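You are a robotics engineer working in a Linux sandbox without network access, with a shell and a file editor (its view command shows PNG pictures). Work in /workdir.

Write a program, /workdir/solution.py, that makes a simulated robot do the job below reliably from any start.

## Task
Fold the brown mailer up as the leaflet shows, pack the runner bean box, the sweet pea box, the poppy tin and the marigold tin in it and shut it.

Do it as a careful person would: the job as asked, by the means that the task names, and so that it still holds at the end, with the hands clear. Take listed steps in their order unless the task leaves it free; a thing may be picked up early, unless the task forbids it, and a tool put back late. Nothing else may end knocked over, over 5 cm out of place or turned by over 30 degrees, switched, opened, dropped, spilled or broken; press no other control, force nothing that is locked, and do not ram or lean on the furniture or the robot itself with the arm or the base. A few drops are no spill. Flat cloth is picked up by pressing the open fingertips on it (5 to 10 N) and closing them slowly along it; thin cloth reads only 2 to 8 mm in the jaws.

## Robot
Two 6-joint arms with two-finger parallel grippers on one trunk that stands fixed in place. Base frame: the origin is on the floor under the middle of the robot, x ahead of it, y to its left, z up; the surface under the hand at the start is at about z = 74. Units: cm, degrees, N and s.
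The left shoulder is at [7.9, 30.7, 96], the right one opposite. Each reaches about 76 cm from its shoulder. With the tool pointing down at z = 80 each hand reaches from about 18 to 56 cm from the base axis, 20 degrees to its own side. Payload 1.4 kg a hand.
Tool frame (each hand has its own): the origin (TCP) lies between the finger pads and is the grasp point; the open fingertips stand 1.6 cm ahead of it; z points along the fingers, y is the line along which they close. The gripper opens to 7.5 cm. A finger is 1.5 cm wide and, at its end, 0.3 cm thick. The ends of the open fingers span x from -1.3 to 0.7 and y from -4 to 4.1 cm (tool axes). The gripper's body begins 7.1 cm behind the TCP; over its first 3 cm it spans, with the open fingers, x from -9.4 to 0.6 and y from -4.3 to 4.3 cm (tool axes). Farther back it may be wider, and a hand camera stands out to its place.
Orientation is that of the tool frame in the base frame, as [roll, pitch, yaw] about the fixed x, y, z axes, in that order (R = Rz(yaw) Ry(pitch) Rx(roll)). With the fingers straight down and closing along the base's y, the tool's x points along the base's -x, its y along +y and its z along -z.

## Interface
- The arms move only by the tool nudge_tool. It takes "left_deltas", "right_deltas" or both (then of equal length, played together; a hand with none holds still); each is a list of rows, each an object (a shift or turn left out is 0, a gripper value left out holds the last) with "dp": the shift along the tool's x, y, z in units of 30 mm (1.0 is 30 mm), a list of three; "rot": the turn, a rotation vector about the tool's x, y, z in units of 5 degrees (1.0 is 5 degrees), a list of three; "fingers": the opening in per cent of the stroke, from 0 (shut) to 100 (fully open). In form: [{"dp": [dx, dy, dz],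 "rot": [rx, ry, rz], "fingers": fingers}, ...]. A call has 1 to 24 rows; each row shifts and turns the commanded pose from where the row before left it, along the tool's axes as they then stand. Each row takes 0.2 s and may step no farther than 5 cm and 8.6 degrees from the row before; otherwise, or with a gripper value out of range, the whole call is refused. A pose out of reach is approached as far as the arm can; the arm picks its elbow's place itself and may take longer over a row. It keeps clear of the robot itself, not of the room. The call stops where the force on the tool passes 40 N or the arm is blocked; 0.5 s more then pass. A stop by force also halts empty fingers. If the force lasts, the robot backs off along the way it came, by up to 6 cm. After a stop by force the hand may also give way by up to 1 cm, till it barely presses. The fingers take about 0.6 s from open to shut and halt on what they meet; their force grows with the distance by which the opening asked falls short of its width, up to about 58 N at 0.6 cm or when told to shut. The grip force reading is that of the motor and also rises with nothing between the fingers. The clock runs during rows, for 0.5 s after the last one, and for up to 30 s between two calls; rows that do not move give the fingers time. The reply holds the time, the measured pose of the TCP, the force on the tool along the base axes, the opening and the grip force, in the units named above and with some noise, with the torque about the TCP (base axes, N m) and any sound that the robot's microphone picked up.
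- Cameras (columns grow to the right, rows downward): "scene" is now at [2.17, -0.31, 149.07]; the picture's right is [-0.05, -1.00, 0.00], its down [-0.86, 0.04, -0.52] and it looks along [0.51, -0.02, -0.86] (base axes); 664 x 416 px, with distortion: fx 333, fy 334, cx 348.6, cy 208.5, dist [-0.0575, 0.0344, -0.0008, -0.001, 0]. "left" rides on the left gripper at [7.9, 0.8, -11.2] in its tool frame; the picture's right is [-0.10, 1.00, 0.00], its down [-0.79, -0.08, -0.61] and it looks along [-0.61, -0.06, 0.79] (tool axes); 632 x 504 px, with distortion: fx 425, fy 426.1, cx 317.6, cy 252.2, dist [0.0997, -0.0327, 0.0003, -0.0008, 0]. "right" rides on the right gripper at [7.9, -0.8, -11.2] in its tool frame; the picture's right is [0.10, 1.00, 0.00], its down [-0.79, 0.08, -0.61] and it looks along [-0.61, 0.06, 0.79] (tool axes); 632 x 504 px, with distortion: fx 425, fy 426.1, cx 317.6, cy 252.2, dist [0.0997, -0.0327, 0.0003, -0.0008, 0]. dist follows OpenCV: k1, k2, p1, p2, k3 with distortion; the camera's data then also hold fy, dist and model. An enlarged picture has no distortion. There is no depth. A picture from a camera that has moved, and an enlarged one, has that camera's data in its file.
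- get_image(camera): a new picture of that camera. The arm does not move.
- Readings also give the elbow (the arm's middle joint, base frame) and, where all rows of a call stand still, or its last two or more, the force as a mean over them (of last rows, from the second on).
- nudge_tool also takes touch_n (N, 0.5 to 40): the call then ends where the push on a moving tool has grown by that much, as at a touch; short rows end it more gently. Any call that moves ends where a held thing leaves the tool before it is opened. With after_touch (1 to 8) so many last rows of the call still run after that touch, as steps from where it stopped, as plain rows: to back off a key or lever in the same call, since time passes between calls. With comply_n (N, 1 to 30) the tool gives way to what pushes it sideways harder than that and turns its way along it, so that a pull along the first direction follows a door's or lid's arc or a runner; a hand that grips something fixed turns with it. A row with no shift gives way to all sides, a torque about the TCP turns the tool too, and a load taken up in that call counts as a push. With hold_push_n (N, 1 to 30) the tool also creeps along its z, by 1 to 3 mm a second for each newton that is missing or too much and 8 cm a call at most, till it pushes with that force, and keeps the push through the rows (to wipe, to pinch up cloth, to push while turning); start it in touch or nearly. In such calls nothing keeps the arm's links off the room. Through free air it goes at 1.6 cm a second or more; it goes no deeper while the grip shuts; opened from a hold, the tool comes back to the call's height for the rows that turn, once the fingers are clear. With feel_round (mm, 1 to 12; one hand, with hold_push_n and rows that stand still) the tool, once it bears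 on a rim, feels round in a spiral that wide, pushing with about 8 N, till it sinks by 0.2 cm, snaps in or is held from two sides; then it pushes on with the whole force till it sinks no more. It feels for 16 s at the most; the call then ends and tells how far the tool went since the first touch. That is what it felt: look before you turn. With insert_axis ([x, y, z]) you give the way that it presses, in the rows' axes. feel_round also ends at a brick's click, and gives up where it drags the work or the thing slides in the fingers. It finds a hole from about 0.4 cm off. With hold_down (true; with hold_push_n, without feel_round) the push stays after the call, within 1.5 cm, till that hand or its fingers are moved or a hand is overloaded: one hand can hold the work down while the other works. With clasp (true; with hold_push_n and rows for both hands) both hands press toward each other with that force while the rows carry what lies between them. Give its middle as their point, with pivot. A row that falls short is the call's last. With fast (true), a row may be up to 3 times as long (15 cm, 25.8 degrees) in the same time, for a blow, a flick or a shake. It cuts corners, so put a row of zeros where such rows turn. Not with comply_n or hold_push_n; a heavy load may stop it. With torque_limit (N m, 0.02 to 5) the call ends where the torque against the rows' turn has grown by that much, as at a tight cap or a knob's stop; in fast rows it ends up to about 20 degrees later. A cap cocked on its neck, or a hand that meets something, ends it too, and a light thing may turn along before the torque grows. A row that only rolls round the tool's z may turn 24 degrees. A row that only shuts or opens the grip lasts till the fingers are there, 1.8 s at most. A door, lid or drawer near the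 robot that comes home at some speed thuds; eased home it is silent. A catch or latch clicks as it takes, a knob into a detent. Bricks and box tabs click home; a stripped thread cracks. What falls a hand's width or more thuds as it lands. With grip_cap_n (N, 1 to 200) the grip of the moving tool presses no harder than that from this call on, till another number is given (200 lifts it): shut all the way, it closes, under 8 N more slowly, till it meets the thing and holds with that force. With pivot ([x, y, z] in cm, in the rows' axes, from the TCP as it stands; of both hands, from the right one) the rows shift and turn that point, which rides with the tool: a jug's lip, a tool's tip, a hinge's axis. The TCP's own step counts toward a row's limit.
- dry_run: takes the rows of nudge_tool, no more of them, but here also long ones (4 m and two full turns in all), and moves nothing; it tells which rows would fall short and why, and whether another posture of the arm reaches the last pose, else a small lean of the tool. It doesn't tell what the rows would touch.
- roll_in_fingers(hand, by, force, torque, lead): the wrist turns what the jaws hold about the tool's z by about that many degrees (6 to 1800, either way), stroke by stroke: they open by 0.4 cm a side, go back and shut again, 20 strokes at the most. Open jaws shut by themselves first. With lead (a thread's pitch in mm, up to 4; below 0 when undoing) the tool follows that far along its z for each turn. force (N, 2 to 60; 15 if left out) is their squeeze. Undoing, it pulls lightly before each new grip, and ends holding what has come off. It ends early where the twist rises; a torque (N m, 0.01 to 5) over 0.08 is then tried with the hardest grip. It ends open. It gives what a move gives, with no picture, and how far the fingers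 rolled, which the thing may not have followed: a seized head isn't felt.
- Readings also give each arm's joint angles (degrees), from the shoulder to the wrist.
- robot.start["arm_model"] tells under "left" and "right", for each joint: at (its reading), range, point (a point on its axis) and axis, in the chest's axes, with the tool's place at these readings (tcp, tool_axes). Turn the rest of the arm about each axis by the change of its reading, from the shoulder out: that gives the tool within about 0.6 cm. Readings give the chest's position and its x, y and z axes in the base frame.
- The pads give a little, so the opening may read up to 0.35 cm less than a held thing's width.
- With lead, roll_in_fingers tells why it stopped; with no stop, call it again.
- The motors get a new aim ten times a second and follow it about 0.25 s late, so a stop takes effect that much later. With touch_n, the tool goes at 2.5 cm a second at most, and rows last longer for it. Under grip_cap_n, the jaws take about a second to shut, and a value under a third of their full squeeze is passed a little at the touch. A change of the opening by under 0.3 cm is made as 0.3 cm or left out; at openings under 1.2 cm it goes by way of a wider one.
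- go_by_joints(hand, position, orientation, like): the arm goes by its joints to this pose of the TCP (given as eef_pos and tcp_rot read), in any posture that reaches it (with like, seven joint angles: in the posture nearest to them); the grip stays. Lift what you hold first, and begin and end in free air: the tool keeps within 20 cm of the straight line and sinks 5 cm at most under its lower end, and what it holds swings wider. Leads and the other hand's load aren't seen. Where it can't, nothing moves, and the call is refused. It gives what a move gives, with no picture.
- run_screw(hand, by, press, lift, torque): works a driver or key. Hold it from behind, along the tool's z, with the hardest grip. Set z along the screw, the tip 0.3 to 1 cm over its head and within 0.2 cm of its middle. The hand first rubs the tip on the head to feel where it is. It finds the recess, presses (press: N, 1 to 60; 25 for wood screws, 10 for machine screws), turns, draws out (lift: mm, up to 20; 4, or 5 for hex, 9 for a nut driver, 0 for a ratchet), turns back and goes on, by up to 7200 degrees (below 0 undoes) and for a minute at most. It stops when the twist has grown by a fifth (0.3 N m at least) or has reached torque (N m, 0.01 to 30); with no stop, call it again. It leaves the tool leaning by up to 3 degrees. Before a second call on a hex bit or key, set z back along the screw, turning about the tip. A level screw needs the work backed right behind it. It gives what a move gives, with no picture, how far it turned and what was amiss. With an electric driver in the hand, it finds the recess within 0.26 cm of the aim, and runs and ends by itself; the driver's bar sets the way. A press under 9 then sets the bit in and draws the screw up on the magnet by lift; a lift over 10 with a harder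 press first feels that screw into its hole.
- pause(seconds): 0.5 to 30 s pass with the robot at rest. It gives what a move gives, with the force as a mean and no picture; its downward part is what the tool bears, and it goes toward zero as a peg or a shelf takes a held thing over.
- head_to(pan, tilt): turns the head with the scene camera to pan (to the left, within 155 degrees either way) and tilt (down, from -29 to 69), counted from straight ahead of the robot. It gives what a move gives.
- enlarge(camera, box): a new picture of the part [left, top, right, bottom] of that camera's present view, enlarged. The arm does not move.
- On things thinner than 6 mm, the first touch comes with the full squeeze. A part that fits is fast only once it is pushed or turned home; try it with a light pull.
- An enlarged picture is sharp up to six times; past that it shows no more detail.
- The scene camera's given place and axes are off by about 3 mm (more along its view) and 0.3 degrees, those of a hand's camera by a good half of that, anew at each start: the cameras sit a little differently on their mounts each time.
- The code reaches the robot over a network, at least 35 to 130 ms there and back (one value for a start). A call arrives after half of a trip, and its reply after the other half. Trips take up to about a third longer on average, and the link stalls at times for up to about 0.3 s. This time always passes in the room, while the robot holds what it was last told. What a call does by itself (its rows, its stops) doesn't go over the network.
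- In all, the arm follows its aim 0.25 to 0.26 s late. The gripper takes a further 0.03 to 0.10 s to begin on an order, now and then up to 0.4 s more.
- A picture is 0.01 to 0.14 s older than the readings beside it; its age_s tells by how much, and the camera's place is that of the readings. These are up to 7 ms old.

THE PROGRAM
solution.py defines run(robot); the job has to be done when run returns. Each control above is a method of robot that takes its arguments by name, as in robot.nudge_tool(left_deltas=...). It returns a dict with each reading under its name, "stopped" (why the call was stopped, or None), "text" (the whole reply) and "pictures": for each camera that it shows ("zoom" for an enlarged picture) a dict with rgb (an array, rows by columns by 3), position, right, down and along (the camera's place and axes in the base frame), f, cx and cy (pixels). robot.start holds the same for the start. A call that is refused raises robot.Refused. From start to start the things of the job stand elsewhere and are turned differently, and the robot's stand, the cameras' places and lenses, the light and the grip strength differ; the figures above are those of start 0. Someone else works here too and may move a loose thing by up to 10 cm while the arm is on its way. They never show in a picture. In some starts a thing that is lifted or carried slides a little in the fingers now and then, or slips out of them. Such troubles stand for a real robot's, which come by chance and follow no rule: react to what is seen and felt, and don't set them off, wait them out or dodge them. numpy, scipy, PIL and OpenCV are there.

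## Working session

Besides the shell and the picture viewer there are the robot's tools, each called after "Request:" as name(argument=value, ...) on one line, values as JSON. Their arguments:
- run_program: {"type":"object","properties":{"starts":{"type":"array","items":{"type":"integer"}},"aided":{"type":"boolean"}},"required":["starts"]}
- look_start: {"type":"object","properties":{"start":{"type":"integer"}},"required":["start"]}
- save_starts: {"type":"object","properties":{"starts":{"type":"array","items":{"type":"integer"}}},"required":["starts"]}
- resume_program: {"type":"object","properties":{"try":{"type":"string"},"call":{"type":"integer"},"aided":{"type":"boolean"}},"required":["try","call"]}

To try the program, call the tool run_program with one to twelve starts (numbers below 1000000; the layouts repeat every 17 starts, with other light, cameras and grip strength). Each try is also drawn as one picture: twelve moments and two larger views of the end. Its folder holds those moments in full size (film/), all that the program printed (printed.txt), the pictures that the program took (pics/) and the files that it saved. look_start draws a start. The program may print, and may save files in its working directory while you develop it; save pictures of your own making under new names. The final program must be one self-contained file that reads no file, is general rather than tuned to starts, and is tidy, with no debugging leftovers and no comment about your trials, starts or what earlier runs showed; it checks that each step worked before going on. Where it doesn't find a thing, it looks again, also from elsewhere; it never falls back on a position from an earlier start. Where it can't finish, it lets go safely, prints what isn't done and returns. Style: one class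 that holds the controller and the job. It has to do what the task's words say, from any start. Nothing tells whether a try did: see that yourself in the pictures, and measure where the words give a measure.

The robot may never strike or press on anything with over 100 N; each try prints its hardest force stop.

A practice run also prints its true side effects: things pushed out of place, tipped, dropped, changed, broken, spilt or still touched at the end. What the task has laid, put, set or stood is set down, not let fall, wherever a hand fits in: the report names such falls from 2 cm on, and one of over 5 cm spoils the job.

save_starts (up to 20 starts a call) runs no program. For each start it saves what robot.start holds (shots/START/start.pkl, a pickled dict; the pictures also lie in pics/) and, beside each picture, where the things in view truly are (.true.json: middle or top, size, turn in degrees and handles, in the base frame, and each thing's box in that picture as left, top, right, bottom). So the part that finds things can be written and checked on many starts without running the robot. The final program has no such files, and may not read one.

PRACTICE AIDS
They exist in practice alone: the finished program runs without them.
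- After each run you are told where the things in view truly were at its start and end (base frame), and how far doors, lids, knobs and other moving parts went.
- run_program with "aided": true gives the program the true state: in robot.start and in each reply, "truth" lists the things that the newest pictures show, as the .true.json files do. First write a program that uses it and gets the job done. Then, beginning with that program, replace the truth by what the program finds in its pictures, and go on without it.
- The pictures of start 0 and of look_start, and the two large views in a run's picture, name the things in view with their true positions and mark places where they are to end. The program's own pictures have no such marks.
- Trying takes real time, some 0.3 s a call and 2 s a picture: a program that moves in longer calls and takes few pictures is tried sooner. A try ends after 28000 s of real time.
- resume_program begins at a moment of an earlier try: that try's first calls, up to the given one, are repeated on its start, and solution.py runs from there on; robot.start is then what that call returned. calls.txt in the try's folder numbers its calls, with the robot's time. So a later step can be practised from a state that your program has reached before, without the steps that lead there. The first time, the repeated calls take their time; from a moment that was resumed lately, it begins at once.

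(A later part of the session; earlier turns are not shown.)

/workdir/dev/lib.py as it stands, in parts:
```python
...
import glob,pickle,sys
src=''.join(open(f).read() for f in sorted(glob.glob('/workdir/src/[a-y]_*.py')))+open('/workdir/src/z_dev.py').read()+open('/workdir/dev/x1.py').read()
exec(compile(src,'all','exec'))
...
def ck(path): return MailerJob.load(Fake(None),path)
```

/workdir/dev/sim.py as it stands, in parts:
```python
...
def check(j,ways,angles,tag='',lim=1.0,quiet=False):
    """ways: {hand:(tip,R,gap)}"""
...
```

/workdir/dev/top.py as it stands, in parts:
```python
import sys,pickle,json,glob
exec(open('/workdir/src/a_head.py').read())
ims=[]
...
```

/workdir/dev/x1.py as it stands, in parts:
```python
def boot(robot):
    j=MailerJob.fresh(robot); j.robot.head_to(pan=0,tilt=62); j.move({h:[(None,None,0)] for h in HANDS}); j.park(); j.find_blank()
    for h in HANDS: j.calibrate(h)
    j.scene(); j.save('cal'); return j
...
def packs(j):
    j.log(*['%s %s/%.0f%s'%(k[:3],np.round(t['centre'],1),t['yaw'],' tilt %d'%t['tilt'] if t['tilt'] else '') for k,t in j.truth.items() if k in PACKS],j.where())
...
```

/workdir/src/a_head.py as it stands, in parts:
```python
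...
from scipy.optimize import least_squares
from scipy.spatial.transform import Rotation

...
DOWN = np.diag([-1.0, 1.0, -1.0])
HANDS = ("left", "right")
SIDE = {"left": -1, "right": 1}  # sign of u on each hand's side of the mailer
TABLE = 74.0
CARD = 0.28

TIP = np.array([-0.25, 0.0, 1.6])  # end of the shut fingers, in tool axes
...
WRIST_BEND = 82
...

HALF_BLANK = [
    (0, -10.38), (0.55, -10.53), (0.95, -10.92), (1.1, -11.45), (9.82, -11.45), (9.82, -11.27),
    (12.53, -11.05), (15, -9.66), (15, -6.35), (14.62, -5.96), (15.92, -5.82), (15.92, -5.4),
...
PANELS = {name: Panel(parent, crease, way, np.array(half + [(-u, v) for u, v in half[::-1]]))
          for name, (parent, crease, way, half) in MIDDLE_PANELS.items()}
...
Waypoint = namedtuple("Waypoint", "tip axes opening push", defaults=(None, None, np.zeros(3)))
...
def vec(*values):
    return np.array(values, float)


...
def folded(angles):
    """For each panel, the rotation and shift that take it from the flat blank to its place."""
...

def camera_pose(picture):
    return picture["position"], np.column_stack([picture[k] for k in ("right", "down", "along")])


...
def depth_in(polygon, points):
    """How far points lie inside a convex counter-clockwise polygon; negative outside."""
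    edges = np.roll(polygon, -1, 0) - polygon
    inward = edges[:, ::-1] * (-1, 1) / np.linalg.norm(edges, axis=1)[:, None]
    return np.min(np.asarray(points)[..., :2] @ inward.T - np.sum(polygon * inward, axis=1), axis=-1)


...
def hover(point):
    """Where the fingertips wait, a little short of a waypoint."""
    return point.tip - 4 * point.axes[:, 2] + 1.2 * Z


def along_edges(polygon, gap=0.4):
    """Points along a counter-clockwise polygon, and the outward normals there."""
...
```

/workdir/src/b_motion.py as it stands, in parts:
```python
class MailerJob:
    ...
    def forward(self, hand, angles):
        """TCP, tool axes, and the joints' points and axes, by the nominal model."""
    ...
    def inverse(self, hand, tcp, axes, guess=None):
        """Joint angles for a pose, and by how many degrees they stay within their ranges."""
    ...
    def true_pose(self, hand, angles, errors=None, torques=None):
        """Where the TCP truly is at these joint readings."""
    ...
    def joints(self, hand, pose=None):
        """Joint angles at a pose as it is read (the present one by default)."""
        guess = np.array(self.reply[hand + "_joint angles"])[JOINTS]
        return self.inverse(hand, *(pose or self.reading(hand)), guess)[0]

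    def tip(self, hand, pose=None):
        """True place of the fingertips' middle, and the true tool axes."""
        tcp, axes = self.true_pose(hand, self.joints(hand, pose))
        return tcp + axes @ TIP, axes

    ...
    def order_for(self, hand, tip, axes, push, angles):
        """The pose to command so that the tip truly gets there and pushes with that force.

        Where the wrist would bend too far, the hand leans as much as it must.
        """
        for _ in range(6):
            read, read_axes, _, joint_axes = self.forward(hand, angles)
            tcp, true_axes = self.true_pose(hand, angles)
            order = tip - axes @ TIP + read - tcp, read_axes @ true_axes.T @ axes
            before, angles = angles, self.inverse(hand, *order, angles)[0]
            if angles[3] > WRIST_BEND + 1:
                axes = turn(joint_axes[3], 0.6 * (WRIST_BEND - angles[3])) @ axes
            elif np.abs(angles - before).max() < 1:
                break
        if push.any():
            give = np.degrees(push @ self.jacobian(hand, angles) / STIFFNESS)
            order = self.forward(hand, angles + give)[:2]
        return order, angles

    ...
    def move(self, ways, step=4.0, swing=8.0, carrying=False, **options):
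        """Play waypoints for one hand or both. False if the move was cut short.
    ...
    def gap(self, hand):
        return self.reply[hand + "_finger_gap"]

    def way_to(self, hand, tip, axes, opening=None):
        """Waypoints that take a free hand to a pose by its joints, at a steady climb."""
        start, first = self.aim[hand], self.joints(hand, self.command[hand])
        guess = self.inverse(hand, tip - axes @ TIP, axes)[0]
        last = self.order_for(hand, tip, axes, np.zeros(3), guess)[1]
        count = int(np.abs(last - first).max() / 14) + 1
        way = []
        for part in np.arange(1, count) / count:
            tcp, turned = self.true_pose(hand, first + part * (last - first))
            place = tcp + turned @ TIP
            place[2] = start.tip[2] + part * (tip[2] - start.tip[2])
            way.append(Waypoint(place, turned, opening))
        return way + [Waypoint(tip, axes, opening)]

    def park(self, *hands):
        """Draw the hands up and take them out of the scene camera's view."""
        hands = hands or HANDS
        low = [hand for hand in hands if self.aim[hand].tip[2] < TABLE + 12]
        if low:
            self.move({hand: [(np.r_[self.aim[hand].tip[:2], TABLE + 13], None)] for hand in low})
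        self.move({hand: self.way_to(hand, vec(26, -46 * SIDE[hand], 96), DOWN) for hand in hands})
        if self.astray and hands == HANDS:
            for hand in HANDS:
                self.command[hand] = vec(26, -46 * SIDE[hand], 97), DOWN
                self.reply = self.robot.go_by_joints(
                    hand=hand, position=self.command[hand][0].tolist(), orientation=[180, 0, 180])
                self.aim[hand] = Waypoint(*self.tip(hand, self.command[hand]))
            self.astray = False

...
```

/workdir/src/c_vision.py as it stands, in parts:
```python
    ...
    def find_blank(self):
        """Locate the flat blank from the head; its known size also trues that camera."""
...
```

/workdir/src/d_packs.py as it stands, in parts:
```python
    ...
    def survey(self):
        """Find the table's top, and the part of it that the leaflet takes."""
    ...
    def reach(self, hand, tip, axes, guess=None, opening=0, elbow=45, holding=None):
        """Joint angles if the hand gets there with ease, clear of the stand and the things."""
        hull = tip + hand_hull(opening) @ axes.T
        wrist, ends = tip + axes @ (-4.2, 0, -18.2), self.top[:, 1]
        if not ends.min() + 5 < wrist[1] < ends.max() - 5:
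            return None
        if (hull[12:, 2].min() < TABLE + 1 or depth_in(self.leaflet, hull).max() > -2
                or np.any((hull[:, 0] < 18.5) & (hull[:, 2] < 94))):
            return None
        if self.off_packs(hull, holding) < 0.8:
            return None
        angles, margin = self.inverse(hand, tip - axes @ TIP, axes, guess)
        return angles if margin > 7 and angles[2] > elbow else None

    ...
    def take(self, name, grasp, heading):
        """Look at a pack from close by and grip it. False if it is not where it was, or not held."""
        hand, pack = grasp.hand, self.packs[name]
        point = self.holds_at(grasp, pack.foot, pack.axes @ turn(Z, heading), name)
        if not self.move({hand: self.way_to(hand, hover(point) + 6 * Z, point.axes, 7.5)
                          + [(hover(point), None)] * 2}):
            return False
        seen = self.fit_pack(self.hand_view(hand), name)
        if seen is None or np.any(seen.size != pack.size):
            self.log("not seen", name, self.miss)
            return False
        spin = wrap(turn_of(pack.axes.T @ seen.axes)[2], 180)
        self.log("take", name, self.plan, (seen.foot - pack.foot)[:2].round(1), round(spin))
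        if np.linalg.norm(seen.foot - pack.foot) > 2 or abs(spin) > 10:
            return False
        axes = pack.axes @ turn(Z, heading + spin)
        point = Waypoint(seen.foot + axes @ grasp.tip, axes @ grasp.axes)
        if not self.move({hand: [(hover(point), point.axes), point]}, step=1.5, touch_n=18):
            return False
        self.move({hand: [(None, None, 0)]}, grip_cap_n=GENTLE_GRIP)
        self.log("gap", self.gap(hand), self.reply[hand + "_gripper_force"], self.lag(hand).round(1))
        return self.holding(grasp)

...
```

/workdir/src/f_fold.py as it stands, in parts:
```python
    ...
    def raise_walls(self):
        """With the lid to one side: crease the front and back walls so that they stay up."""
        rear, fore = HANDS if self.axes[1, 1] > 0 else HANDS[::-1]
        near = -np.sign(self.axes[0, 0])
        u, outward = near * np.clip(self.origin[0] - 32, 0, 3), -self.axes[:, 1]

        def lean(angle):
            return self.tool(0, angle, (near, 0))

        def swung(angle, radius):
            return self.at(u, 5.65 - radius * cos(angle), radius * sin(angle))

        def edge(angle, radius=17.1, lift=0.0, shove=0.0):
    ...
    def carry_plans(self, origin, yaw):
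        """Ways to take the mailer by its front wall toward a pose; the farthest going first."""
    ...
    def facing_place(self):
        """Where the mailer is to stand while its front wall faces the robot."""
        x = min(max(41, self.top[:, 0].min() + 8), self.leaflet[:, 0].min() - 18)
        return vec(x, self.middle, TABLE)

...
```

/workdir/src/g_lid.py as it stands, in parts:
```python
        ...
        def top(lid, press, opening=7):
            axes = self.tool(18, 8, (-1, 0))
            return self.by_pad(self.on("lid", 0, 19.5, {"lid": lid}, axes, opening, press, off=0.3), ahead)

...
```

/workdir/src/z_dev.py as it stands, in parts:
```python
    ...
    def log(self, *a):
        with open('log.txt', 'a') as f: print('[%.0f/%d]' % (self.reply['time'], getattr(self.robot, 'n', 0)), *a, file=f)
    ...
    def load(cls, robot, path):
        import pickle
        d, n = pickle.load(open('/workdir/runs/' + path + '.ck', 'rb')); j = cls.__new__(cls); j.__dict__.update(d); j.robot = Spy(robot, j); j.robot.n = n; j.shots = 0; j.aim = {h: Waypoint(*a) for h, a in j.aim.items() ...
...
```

```bash
cd /workdir; python3 - <<'E'
s=open('src/a_head.py').read()
s=s.replace("from scipy.spatial.transform","from scipy.spatial import KDTree\nfrom scipy.spatial.transform")
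s=s.replace('''
HALF_BLANK =''','''# Balls (x, y, z from the fingertips, radius) that cover one finger, and the rest of the hand.
FINGER_BALLS = np.array([(0, 0, -0.8, 1.0), (-0.8, 0.3, -2.8, 1.9), (-2, 0.7, -5.5, 2.8), (-6, 0.7, -7.5, 2.6)])
HAND_BALLS = np.array([*product((-1.3, -7), (-2.5, 2.5), (-10,), (3,)), (-4.2, 0, -14, 3.6),
                       (-4.2, 0, -18, 3.6), (4, 0, -14, 1.5), (9, 0, -14, 2.6)])

HALF_BLANK =''',1)
s=s.replace('''def camera_pose(''','''def panel_points(corners, gap=1.5):
    """Points that cover a panel."""
    grid = np.array([*product(*map(np.arange, corners.min(0), corners.max(0), (gap, gap)))])
    return np.vstack([corners, along_edges(corners, gap)[0].reshape(-1, 2), grid[depth_in(corners, grid) > 0.5]])


def camera_pose(''',1)
open('src/a_head.py','w').write(s)

s=open('src/b_motion.py').read()
s=s.replace('''            order = self.forward(hand, angles + give)[:2]
''','''            limits = self.chain[hand]["range"] + (1.5, -1.5)
            order = self.forward(hand, np.clip(angles + give, *limits.T))[:2]
''')
a=s.index("    def way_to("); b=s.index("        if self.astray and hands == HANDS:")
s=s[:a]+'''    def arm_balls(self, hand, angles, opening):
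        """Centres and radii of balls that cover the hand, the wrist and the forearm."""
        tcp, axes, points, joint_axes = self.forward(hand, angles + self.errors[hand][:6])
        finger = FINGER_BALLS + (0, opening / 2, 0, 0)
        balls = np.vstack([finger, finger * (1, -1, 1, 1), HAND_BALLS])
        centres = tcp + (balls[:, :3] + TIP) @ axes.T
        wrist = tcp + axes @ (-4.4, 0, -16.6)
        motor = wrist + 7 * joint_axes[4] * np.sign(joint_axes[4] @ (wrist - points[3]))
        return (np.vstack([centres, motor, np.linspace(points[3], points[2], 6)[:3]]),
                np.r_[balls[:, 3], 3.8, 4.2, 4.2, 4.2])

    def obstacles(self, hand):
        """Points on the mailer and on the packs, and those of the other arm that are in the way."""
        points = [pack.foot + pack.size * (a, b, 1) @ pack.axes.T for pack in self.packs.values()
                  for a, b in product((-0.5, 0, 0.5), repeat=2)]
        for name, (rotation, shift) in folded(self.angles).items():
            points.append(self.origin + (panel_points(PANELS[name].corners) @ rotation[:, :2].T + shift) @ self.axes.T)
        other = HANDS[hand == "left"]
        centres, radii = self.arm_balls(other, self.joints(other), self.gap(other))
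        points += [centres + (radii[:, None] + 1) * way for way in (X, -X, Y, -Y, Z, -Z)]
        return KDTree(np.vstack(points))

    def clearance(self, hand, angles, opening, obstacles):
        """How far the arm stays from the things, the table, the stand and what is beside the table."""
        centres, radii = self.arm_balls(hand, angles, opening)
        x, y, z = centres.T
        distances = (obstacles.query(centres)[0], z - TABLE, 1 - depth_in(self.leaflet, centres),
                     1 + np.hypot(np.maximum(x - STAND_FRONT, 0), np.maximum(np.abs(z - 89) - 1.5, 0)),
                     6 + y - self.top[:, 1].min(), 6 + self.top[:, 1].max() - y)
        return np.min(distances - radii)

    def route(self, hand, first, last, opening):
        """Joint angles on a way between two postures that gives the obstacles a wide berth."""
        def leg(a, b):
            return np.linspace(a, b, int(np.abs((b - a) * (1.5, 1.5, 1.5, 1, 1, 0.7)).max() / 7) + 2)[1:]

        if self.origin is None:
            return leg(first, last)
        obstacles, rng = self.obstacles(hand), np.random.default_rng(0)
        ends = [self.clearance(hand, angles, opening, obstacles) for angles in (first, last)]
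        low, high = (self.chain[hand]["range"] + (8, -8)).T
        best, least = None, np.inf
        for spread in np.r_[0, np.linspace(3, 22, 250)]:
            via = first + rng.uniform(0.15, 0.85, 6 if spread else 1) * (last - first)
            via = np.clip(via + spread * rng.normal(size=6), low, high)
            path = np.vstack([leg(first, via), leg(via, last)])
            cost = 0.01 * len(path)
            for k, angles in enumerate(path[:-1]):
                wanted = min(3.5, ends[0] + 0.5 * k, ends[1] + 0.5 * (len(path) - 2 - k))
                cost += max(wanted - self.clearance(hand, angles, opening, obstacles), 0) ** 2
                if cost > least:
                    break
            if cost < least:
                best, least = path, cost
                if cost < 0.01 * len(path) + 0.1:
                    break
        if spread: self.log("route", hand, round(spread), len(best), round(least, 1), np.round(ends, 1))
        return best

    def way_to(self, hand, tip, axes, opening=None):
        """Waypoints that take a free hand to a pose by its joints, never below both its ends."""
        guess = self.inverse(hand, tip - axes @ TIP, axes)[0]
        last = self.order_for(hand, tip, axes, np.zeros(3), guess)[1]
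        path = self.route(hand, self.joints(hand, self.command[hand]), last, max(self.gap(hand), opening or 0))
        floor, way = min(self.aim[hand].tip[2], tip[2]), []
        for angles in path[:-1]:
            tcp, turned = self.true_pose(hand, angles)
            way.append(Waypoint(np.maximum(tcp + turned @ TIP, (-np.inf, -np.inf, floor)), turned, opening))
        return way + [Waypoint(tip, axes, opening)]

    def park(self, *hands):
        """Draw the hands up and take them out of the scene camera's view."""
        hands = hands or HANDS
        low = [hand for hand in hands if self.aim[hand].tip[2] < TABLE + 5]
        if low:
            self.move({hand: [(np.r_[self.aim[hand].tip[:2], TABLE + 7], None)] for hand in low})
        self.move({hand: self.way_to(hand, vec(26, -46 * SIDE[hand], 96), DOWN) for hand in hands}, step=4.8)
'''+s[b:]
open('src/b_motion.py','w').write(s)
s=open('src/a_head.py').read()
s=s.replace("TABLE = 74.0\n","TABLE = 74.0\nSTAND_FRONT = 15.4  # of the plate that carries the arms, about 15 cm over the table\n")
open('src/a_head.py','w').write(s)

s=open('src/d_packs.py').read()
s=s.replace("(hull[:, 0] < 18.5)","(hull[:, 0] < STAND_FRONT + 3)")
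s=s.replace("return angles if margin > 7 and angles[2] > elbow else None","bend = angles[3] - self.errors[hand][3]\n        return angles if margin > 7 and angles[2] > elbow and bend < WRIST_BEND else None")
s=s.replace('''self.way_to(hand, hover(point) + 6 * Z, point.axes, 7.5)
                          + [(hover(point), None)] * 2}):''','''self.way_to(hand, hover(point), point.axes, 7.5) + [(None, None)]}):''')
open('src/d_packs.py','w').write(s)
s=open('src/f_fold.py').read()
s=s.replace("near * np.clip(self.origin[0] - 32, 0, 3)","3 * near * (1 if self.origin[0] > 35.5 else -1)")
open('src/f_fold.py','w').write(s)
s=open('dev/x1.py').read()
s=s.replace("j.park(); j.find_blank()","j.park(); j.survey(); j.find_blank()")
open('dev/x1.py','w').write(s)
E
cat > /tmp/a.py <<'E'
exec(open('/workdir/dev/sim.py').read())
import time
j=ck('059_start16/walls'); L=pickle.load(open(sorted(glob.glob('runs/059_start16/look*.pkl'))[1],'rb')); j.log=print
j.origin,j.axes,j.angles=L['origin'],L['axes'],L['angles']
_,hand,way=j.carry_plans(j.facing_place(),-90)[0]
t0=time.time(); W=j.way_to(hand,way[0].tip-7*way[0].axes[:,2],way[0].axes,4); print(time.time()-t0)
for w in W: check(j,{hand:w},j.angles,'in %s'%w.tip.round(),lim=4.5)
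E
python3 /tmp/a.py
```

```text
route left 4 20 0.2 [11.6  4.4]
0.05444049835205078
in [28. 45. 96.] l q[-29   4 101  73  90 -33] m15
in [30. 44. 96.] l q[-25   4 100  72  91 -32] m16
in [32. 42. 97.] l q[-20   4  99  71  91 -32] m17
in [33. 40. 97.] l q[-16   5  99  70  91 -31] m18
in [35. 38. 97.] l q[-11   5  98  69  92 -31] m19
in [36. 36. 97.] l q[ -7   5  97  67  92 -30] m21
in [37. 34. 98.] l q[ -2   5  96  66  92 -29] m22
in [38. 32. 98.] l q[  2   5  96  65  93 -29] m23
in [39. 29. 98.] l q[  7   5  95  64  93 -28] m24
in [40. 26. 99.] l q[ 11   5  95  63  93 -28] m25
in [40. 24. 99.] l q[ 16   5  94  61  94 -27] m27
in [40. 21. 99.] l q[ 20   5  93  60  94 -26] m28
in [ 40.  18. 100.] l q[ 25   5  93  59  94 -26] m29
in [40. 15. 98.] l q[ 28  10  91  59  94 -25] m29
in [40. 13. 96.] l q[ 31  15  90  59  93 -24] m29 finger/flap 3.8
in [39. 11. 93.] l q[ 34  19  88  59  93 -24] m29 finger/flap 4.2
in [38.  9. 91.] l q[ 37  24  87  59  92 -23] m29
in [37.  6. 89.] l q[ 41  29  85  59  92 -22] m29
in [35.  5. 87.] l q[ 44  33  84  59  92 -22] m29
in [34.  3. 84.] l q[ 47  38  82  59  91 -21] m29 finger/front 4.5
```

```bash
cd /workdir && ls src dev && wc -l src/*.py && cat dev/b.sh dev/x1.py dev/e33.py
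```

```text
dev:
b.sh
blank.py
cal12.pkl
cal3.pkl
cal8.pkl
e1.py
e10.py
e11.py
e12.py
e13.py
e14.py
e15.py
e16.py
e17.py
e18.py
e19.py
e2.py
e20.py
e21.py
e22.py
e23.py
e24.py
e25.py
e26.py
e27.py
e28.py
e29.py
e3.py
e30.py
e31.py
e32.py
e33.py
e4.py
e5.py
e6.py
e7.py
e8.py
e9.py
g1.py
kin.py
lib.py
lib0.py
mk.sh
rect.py
rect1.py
s1.py
s2.py
s3.py
sheet.py
sim.py
top.py
vis.py
x0.py
x1.py

src:
a_head.py
b_motion.py
c_vision.py
d_packs.py
e_slide.py
f_fold.py
g_lid.py
z_dev.py
  227 src/a_head.py
  306 src/b_motion.py
  199 src/c_vision.py
  233 src/d_packs.py
   84 src/e_slide.py
  229 src/f_fold.py
  100 src/g_lid.py
   67 src/z_dev.py
 1445 total
#!/bin/bash
cd /workdir; cat src/[a-y]_*.py src/z_dev.py "$@" > solution.py; python3 -m py_compile solution.py
def boot(robot):
    j=MailerJob.fresh(robot); j.robot.head_to(pan=0,tilt=62); j.move({h:[(None,None,0)] for h in HANDS}); j.park(); j.survey(); j.find_blank()
    for h in HANDS: j.calibrate(h)
    j.scene(); j.save('cal'); return j
def sync(j):
    m=j.truth['brown mailer']; j.origin=vec(*m['centre'][:2],TABLE); j.axes=turn(Z,m['yaw'])
def lean(toward,deg,x): return frame(-Z*cos(deg)+toward*sin(deg),x)
def pad(p,R,out,opening):
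    y=R[:,1]*np.sign(R[:,1]@out); return (p-y*opening/2,R,opening)
def margins(j,hand,way):
    return [round(j.inverse(hand,w[0]-w[1]@TIP,w[1])[1]) for w in way]
def mk(j):
    def go(w,**k):
        if not j.move(w,**k): raise Unfinished('stopped')
    return go
def uvw(j,h): return j.axes.T@(j.tip(h)[0]-j.origin)
def st(j,tag,*hands):
    j.log(tag,str(j.true_angles()).replace("'",''),*['%s(%.1f %.1f %.1f) F(%.0f %.0f %.0f)'%(h[0],*uvw(j,h),*(j.axes.T@j.reply[h+'_ft_force'])) for h in hands],j.where())
def arc(H,D,a,r,R=None,o=None,Fn=0,Fr=0,off=0,up=Z):
    d=D*cos(a)+up*sin(a); n=-D*sin(a)+up*cos(a)
    return (H+r*d-off*n,R,o,Fn*n-Fr*d)
def packs(j):
    j.log(*['%s %s/%.0f%s'%(k[:3],np.round(t['centre'],1),t['yaw'],' tilt %d'%t['tilt'] if t['tilt'] else '') for k,t in j.truth.items() if k in PACKS],j.where())
def guarded(f):
    def run(robot):
        import traceback
        try: f(robot)
        except Exception as e:
            open('log.txt','a').write(traceback.format_exc()); print('FAILED',repr(e))
    return run
def to_B(j):
    for _ in range(4):
        if np.linalg.norm(j.origin-j.facing_place())<2.5 and abs(wrap(turn_of(j.axes)[2]+90))<7: break
        j.carry(j.facing_place(),-90); j.park(); j.peek('carried')
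@guarded
def run(robot):
    j=boot(robot); j.survey(); j.log('table',j.top.min(0),j.top.max(0),'leaflet',j.leaflet.min(0),j.leaflet.max(0))
    j.clear_table(); packs(j); j.scene(); j.save('clear')
    j.place_blank(); j.log('placed',j.origin,turn_of(j.axes)[2],j.where()); j.save('A')
    j.raise_walls(); j.park(); j.peek('walls'); j.save('walls')
    to_B(j); j.save('B')
```

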